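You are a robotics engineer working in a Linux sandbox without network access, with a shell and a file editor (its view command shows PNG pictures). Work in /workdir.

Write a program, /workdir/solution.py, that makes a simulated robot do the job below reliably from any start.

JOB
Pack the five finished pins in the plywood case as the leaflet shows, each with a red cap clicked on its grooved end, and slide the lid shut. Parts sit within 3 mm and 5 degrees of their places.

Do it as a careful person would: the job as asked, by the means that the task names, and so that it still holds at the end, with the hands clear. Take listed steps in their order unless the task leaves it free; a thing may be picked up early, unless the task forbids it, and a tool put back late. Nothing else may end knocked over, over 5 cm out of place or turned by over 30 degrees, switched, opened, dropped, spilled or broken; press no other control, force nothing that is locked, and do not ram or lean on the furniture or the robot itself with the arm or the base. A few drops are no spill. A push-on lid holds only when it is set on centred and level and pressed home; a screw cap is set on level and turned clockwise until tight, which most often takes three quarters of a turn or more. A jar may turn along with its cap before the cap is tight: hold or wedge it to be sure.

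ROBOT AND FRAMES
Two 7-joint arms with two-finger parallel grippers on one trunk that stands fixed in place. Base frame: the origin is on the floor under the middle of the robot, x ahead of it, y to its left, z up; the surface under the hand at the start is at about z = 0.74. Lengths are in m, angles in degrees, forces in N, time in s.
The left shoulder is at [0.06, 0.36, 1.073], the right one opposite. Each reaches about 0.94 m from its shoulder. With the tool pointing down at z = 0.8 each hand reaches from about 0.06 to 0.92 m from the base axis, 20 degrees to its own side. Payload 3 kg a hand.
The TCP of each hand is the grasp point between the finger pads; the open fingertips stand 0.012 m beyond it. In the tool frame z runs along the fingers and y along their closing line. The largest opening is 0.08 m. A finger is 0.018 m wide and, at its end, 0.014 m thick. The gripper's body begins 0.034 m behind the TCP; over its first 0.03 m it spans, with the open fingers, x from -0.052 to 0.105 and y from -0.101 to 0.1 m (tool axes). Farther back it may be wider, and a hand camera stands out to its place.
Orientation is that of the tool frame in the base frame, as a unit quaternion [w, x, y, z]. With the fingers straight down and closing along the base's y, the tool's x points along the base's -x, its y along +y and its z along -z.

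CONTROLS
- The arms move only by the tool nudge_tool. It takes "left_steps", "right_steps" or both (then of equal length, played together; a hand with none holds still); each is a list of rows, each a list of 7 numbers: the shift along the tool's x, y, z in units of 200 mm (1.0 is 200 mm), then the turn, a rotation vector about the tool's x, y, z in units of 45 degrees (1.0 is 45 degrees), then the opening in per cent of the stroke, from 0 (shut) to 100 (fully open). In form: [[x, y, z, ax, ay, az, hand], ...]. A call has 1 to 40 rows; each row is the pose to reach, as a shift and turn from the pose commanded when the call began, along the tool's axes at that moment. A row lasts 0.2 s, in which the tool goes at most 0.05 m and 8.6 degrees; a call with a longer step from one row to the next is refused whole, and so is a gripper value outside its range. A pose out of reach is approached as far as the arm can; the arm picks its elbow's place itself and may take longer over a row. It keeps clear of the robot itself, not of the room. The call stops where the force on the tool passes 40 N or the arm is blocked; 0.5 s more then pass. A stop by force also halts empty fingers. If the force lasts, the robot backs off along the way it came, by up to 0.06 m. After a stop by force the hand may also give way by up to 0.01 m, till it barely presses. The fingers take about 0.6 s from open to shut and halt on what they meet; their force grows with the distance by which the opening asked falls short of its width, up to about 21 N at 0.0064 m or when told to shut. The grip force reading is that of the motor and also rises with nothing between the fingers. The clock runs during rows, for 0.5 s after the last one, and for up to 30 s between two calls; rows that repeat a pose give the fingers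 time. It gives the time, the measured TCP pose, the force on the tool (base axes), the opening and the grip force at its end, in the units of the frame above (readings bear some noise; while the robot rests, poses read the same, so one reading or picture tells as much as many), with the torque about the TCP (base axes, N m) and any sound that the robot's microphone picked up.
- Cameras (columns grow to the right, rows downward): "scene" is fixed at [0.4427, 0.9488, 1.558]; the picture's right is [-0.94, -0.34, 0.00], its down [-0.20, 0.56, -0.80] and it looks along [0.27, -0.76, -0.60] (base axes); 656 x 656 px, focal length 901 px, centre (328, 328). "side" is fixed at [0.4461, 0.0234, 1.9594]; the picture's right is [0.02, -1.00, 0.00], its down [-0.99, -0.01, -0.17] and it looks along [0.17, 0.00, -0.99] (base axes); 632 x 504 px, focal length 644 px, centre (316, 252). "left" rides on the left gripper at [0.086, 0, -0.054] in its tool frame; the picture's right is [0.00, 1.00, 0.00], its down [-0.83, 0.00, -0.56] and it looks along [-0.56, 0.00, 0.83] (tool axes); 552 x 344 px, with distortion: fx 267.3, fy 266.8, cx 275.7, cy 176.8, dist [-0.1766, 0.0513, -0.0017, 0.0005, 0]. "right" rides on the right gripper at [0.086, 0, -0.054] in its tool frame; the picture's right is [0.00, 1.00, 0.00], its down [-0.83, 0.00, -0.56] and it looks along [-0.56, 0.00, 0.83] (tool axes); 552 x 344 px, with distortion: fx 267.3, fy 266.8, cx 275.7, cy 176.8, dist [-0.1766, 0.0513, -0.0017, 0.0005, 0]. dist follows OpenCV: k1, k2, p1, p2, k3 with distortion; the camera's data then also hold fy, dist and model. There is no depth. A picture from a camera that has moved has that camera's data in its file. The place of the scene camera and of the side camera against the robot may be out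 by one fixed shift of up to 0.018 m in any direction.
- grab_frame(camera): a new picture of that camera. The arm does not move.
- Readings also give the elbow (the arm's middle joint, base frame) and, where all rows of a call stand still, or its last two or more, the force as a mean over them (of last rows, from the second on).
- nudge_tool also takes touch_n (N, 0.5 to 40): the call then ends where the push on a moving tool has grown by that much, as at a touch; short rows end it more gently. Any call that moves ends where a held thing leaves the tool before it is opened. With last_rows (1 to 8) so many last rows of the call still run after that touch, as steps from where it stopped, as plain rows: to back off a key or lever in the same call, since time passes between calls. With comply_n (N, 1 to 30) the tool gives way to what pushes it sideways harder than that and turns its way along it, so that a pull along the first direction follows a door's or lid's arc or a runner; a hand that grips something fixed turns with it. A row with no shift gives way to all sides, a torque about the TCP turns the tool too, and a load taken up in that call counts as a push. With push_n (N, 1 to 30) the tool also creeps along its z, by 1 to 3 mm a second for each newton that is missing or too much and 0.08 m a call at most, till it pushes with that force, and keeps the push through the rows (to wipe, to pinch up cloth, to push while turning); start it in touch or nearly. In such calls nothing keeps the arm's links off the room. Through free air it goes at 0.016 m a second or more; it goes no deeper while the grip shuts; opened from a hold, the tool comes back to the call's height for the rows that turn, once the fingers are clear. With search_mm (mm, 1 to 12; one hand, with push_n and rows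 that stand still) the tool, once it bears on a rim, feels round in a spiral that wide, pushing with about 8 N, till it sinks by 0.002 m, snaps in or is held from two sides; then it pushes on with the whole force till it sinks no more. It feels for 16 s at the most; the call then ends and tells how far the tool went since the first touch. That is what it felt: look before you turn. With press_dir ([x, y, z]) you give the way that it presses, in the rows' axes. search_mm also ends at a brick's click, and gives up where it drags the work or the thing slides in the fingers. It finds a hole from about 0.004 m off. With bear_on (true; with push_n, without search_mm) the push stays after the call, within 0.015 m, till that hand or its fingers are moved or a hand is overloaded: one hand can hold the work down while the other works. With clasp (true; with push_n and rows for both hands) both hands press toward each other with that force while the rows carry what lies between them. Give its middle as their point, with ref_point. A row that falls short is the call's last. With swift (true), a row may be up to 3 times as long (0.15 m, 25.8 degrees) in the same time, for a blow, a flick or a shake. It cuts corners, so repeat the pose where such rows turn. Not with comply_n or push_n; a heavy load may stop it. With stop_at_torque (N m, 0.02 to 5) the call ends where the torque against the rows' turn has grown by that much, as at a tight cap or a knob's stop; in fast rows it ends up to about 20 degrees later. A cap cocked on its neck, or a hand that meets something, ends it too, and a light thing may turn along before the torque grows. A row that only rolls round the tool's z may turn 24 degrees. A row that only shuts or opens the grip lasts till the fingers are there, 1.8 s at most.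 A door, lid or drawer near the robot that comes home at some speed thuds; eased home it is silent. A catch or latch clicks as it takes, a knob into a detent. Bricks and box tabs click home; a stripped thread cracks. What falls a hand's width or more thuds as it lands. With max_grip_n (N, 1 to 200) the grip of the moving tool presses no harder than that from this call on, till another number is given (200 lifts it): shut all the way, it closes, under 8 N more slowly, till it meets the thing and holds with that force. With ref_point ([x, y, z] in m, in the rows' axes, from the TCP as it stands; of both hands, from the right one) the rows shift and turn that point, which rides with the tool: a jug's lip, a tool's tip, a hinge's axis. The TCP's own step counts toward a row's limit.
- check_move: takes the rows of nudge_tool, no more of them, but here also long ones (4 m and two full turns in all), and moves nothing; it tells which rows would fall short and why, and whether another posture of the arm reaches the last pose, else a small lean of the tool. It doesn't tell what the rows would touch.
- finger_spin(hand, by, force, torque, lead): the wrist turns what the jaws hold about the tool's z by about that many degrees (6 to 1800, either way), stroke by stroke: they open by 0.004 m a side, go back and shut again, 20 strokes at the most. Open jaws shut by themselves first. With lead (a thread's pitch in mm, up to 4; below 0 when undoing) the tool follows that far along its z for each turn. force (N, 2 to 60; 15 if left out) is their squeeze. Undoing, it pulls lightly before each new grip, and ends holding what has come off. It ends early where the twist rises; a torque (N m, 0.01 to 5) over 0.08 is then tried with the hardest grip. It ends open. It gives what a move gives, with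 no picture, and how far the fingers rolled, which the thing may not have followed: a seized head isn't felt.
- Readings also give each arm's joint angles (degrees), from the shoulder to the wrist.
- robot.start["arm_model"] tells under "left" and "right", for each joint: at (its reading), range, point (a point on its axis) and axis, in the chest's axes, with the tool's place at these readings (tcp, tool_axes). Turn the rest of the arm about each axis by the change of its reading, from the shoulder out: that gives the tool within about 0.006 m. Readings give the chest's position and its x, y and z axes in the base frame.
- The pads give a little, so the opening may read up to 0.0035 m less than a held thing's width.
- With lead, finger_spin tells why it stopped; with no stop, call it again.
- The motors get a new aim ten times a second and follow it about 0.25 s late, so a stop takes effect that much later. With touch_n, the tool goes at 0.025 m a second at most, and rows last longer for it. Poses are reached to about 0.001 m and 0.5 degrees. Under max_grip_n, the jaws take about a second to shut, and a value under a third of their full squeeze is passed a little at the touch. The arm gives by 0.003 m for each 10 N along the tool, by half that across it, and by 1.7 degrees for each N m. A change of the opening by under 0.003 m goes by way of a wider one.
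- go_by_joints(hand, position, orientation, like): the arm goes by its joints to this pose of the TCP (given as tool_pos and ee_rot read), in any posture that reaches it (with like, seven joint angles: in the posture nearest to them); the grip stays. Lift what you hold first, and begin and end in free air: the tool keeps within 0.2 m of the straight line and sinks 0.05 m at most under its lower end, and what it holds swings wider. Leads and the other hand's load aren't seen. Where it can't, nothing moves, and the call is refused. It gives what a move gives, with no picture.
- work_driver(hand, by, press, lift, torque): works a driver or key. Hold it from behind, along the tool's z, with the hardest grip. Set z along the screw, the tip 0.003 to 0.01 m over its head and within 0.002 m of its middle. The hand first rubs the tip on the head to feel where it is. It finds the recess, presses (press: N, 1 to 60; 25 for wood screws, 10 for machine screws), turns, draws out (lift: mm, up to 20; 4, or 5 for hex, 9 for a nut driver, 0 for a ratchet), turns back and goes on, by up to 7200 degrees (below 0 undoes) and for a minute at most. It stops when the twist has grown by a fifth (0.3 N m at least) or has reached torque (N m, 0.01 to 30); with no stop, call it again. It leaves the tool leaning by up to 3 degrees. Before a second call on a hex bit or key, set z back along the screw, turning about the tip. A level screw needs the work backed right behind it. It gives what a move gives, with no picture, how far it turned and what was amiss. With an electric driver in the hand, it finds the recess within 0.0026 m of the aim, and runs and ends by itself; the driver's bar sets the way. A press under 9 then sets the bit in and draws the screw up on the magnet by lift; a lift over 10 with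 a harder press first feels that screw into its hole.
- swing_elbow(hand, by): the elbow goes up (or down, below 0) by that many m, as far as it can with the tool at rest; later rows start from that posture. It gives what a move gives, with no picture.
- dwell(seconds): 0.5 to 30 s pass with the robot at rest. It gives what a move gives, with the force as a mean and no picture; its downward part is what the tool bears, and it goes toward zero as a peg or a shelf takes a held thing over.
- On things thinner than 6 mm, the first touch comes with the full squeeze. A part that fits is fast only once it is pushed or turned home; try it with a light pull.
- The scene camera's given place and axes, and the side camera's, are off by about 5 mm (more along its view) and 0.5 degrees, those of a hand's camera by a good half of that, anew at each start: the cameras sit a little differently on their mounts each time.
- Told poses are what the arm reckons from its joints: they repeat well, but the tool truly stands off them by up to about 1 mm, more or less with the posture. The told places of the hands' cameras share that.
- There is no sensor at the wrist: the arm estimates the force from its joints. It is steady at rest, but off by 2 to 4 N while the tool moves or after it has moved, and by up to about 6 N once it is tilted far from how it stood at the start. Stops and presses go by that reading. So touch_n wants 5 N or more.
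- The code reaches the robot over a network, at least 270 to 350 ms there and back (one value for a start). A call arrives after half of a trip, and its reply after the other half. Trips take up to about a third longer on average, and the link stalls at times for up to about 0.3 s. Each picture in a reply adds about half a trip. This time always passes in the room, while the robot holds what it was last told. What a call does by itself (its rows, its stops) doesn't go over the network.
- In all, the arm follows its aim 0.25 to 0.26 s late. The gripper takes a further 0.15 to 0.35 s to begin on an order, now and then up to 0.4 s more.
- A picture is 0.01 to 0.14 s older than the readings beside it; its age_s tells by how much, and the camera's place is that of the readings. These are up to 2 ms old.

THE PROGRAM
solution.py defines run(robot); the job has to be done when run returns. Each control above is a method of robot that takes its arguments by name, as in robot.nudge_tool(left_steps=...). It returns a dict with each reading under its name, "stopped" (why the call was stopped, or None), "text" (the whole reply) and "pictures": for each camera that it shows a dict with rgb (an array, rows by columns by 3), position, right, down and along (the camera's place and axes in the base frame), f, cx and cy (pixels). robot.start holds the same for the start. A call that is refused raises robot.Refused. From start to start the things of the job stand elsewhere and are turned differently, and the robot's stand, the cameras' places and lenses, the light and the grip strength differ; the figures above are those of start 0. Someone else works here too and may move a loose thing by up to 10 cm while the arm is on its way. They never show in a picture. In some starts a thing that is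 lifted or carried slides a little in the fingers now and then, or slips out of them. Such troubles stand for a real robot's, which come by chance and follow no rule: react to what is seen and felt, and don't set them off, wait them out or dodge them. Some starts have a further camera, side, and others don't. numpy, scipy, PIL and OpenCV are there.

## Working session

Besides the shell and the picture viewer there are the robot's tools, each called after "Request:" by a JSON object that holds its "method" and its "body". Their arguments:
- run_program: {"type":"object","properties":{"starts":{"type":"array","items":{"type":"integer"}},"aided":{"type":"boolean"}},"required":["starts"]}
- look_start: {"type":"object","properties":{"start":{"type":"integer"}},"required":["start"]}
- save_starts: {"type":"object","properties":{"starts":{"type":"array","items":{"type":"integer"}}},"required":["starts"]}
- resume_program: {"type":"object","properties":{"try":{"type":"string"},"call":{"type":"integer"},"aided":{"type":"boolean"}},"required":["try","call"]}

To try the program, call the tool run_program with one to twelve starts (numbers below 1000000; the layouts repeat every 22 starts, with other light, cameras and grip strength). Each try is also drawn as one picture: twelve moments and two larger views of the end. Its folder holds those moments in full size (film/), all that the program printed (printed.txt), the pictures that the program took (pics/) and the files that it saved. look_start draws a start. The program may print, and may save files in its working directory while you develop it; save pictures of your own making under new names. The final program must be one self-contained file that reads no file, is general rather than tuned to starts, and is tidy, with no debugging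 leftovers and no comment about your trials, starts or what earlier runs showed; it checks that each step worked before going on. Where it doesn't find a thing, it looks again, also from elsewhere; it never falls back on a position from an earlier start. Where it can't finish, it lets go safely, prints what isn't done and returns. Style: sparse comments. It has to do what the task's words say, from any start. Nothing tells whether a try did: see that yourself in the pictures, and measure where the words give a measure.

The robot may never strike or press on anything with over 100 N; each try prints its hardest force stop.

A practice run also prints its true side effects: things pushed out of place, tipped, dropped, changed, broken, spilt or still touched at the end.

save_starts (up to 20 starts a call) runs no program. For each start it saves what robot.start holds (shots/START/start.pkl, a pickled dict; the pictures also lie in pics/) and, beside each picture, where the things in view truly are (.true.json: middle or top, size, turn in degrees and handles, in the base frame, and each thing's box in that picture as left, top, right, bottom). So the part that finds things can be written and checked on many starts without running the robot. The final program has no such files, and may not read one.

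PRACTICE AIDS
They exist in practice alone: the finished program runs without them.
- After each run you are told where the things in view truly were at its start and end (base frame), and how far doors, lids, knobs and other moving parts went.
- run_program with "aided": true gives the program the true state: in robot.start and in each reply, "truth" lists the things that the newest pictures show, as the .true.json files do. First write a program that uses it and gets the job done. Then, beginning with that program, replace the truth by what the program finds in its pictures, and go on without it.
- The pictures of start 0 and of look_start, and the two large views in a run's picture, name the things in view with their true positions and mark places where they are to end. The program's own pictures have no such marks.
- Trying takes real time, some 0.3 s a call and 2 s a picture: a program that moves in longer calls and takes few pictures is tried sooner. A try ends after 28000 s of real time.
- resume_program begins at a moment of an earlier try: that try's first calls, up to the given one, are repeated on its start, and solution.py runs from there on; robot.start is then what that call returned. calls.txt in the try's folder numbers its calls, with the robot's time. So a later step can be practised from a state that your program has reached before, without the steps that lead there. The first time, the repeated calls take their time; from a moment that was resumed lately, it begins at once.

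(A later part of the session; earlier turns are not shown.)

View /workdir/view/a.png

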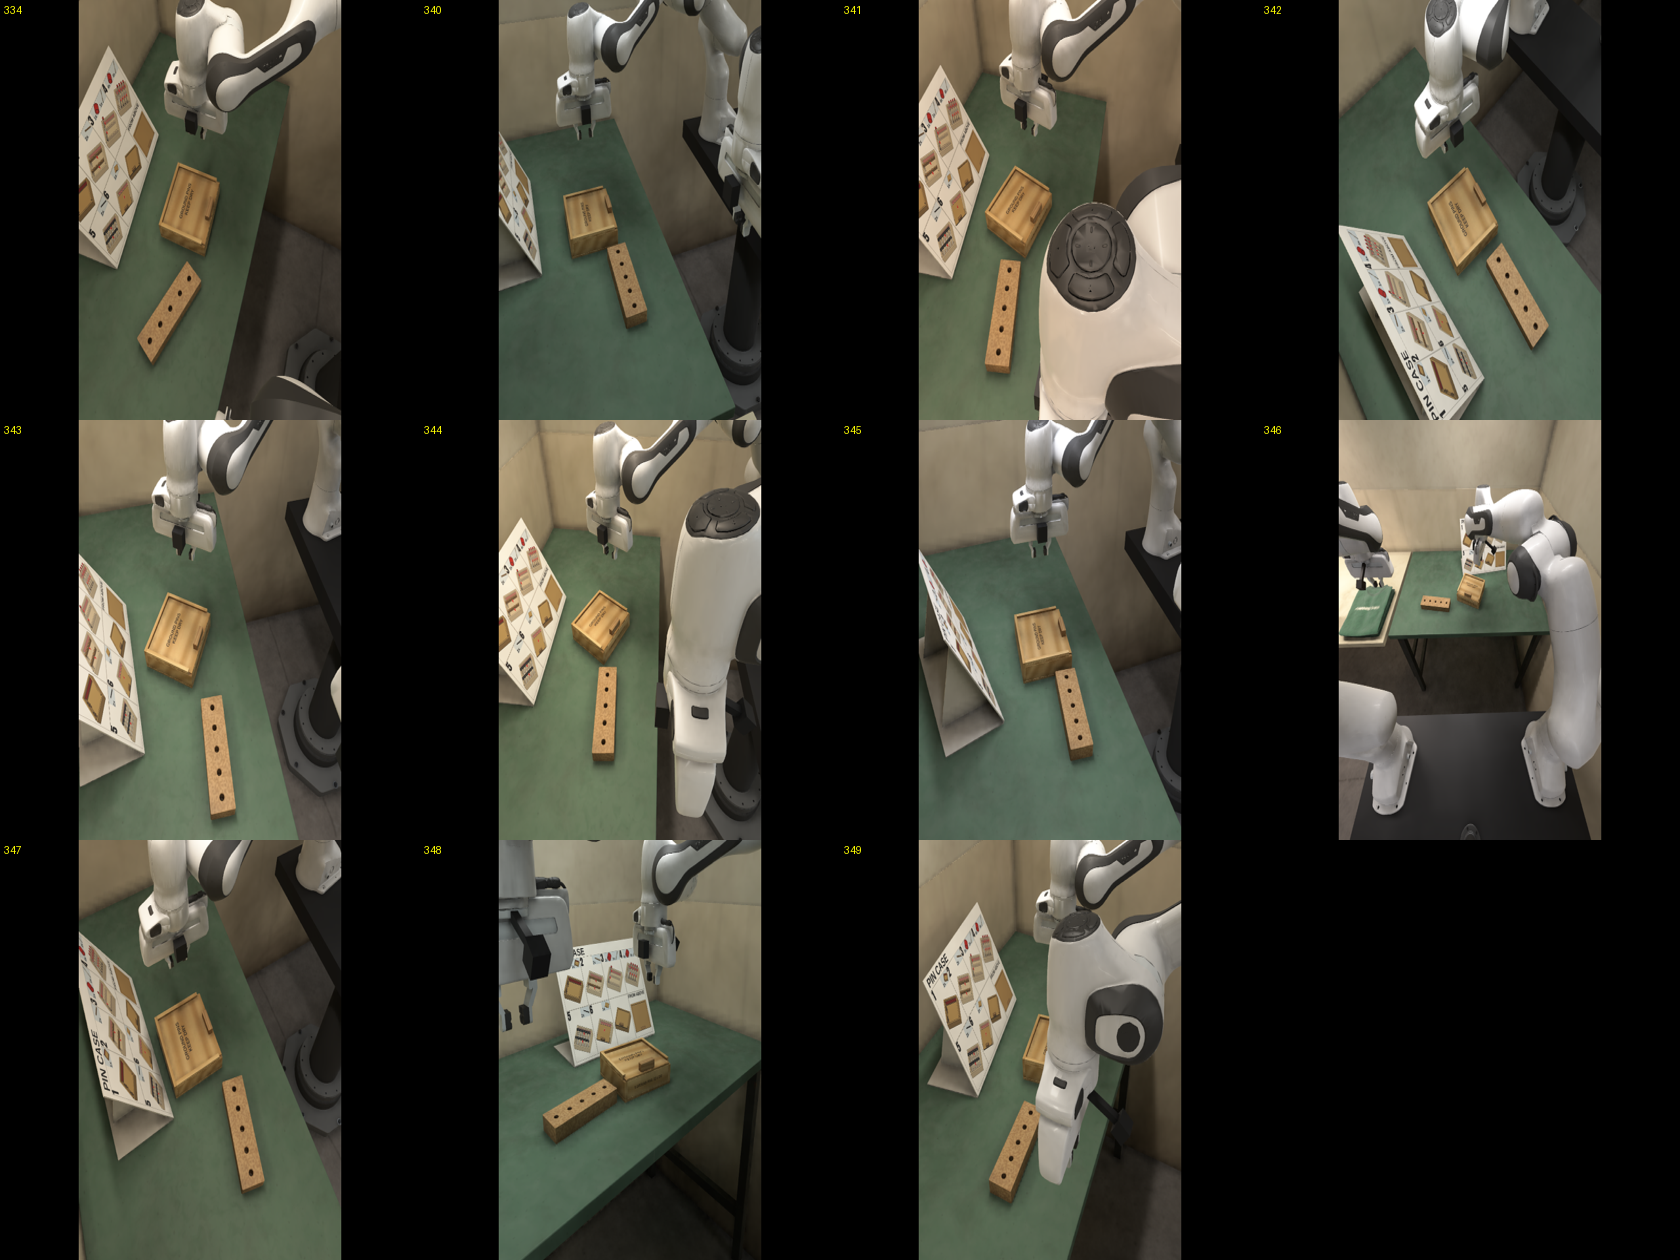

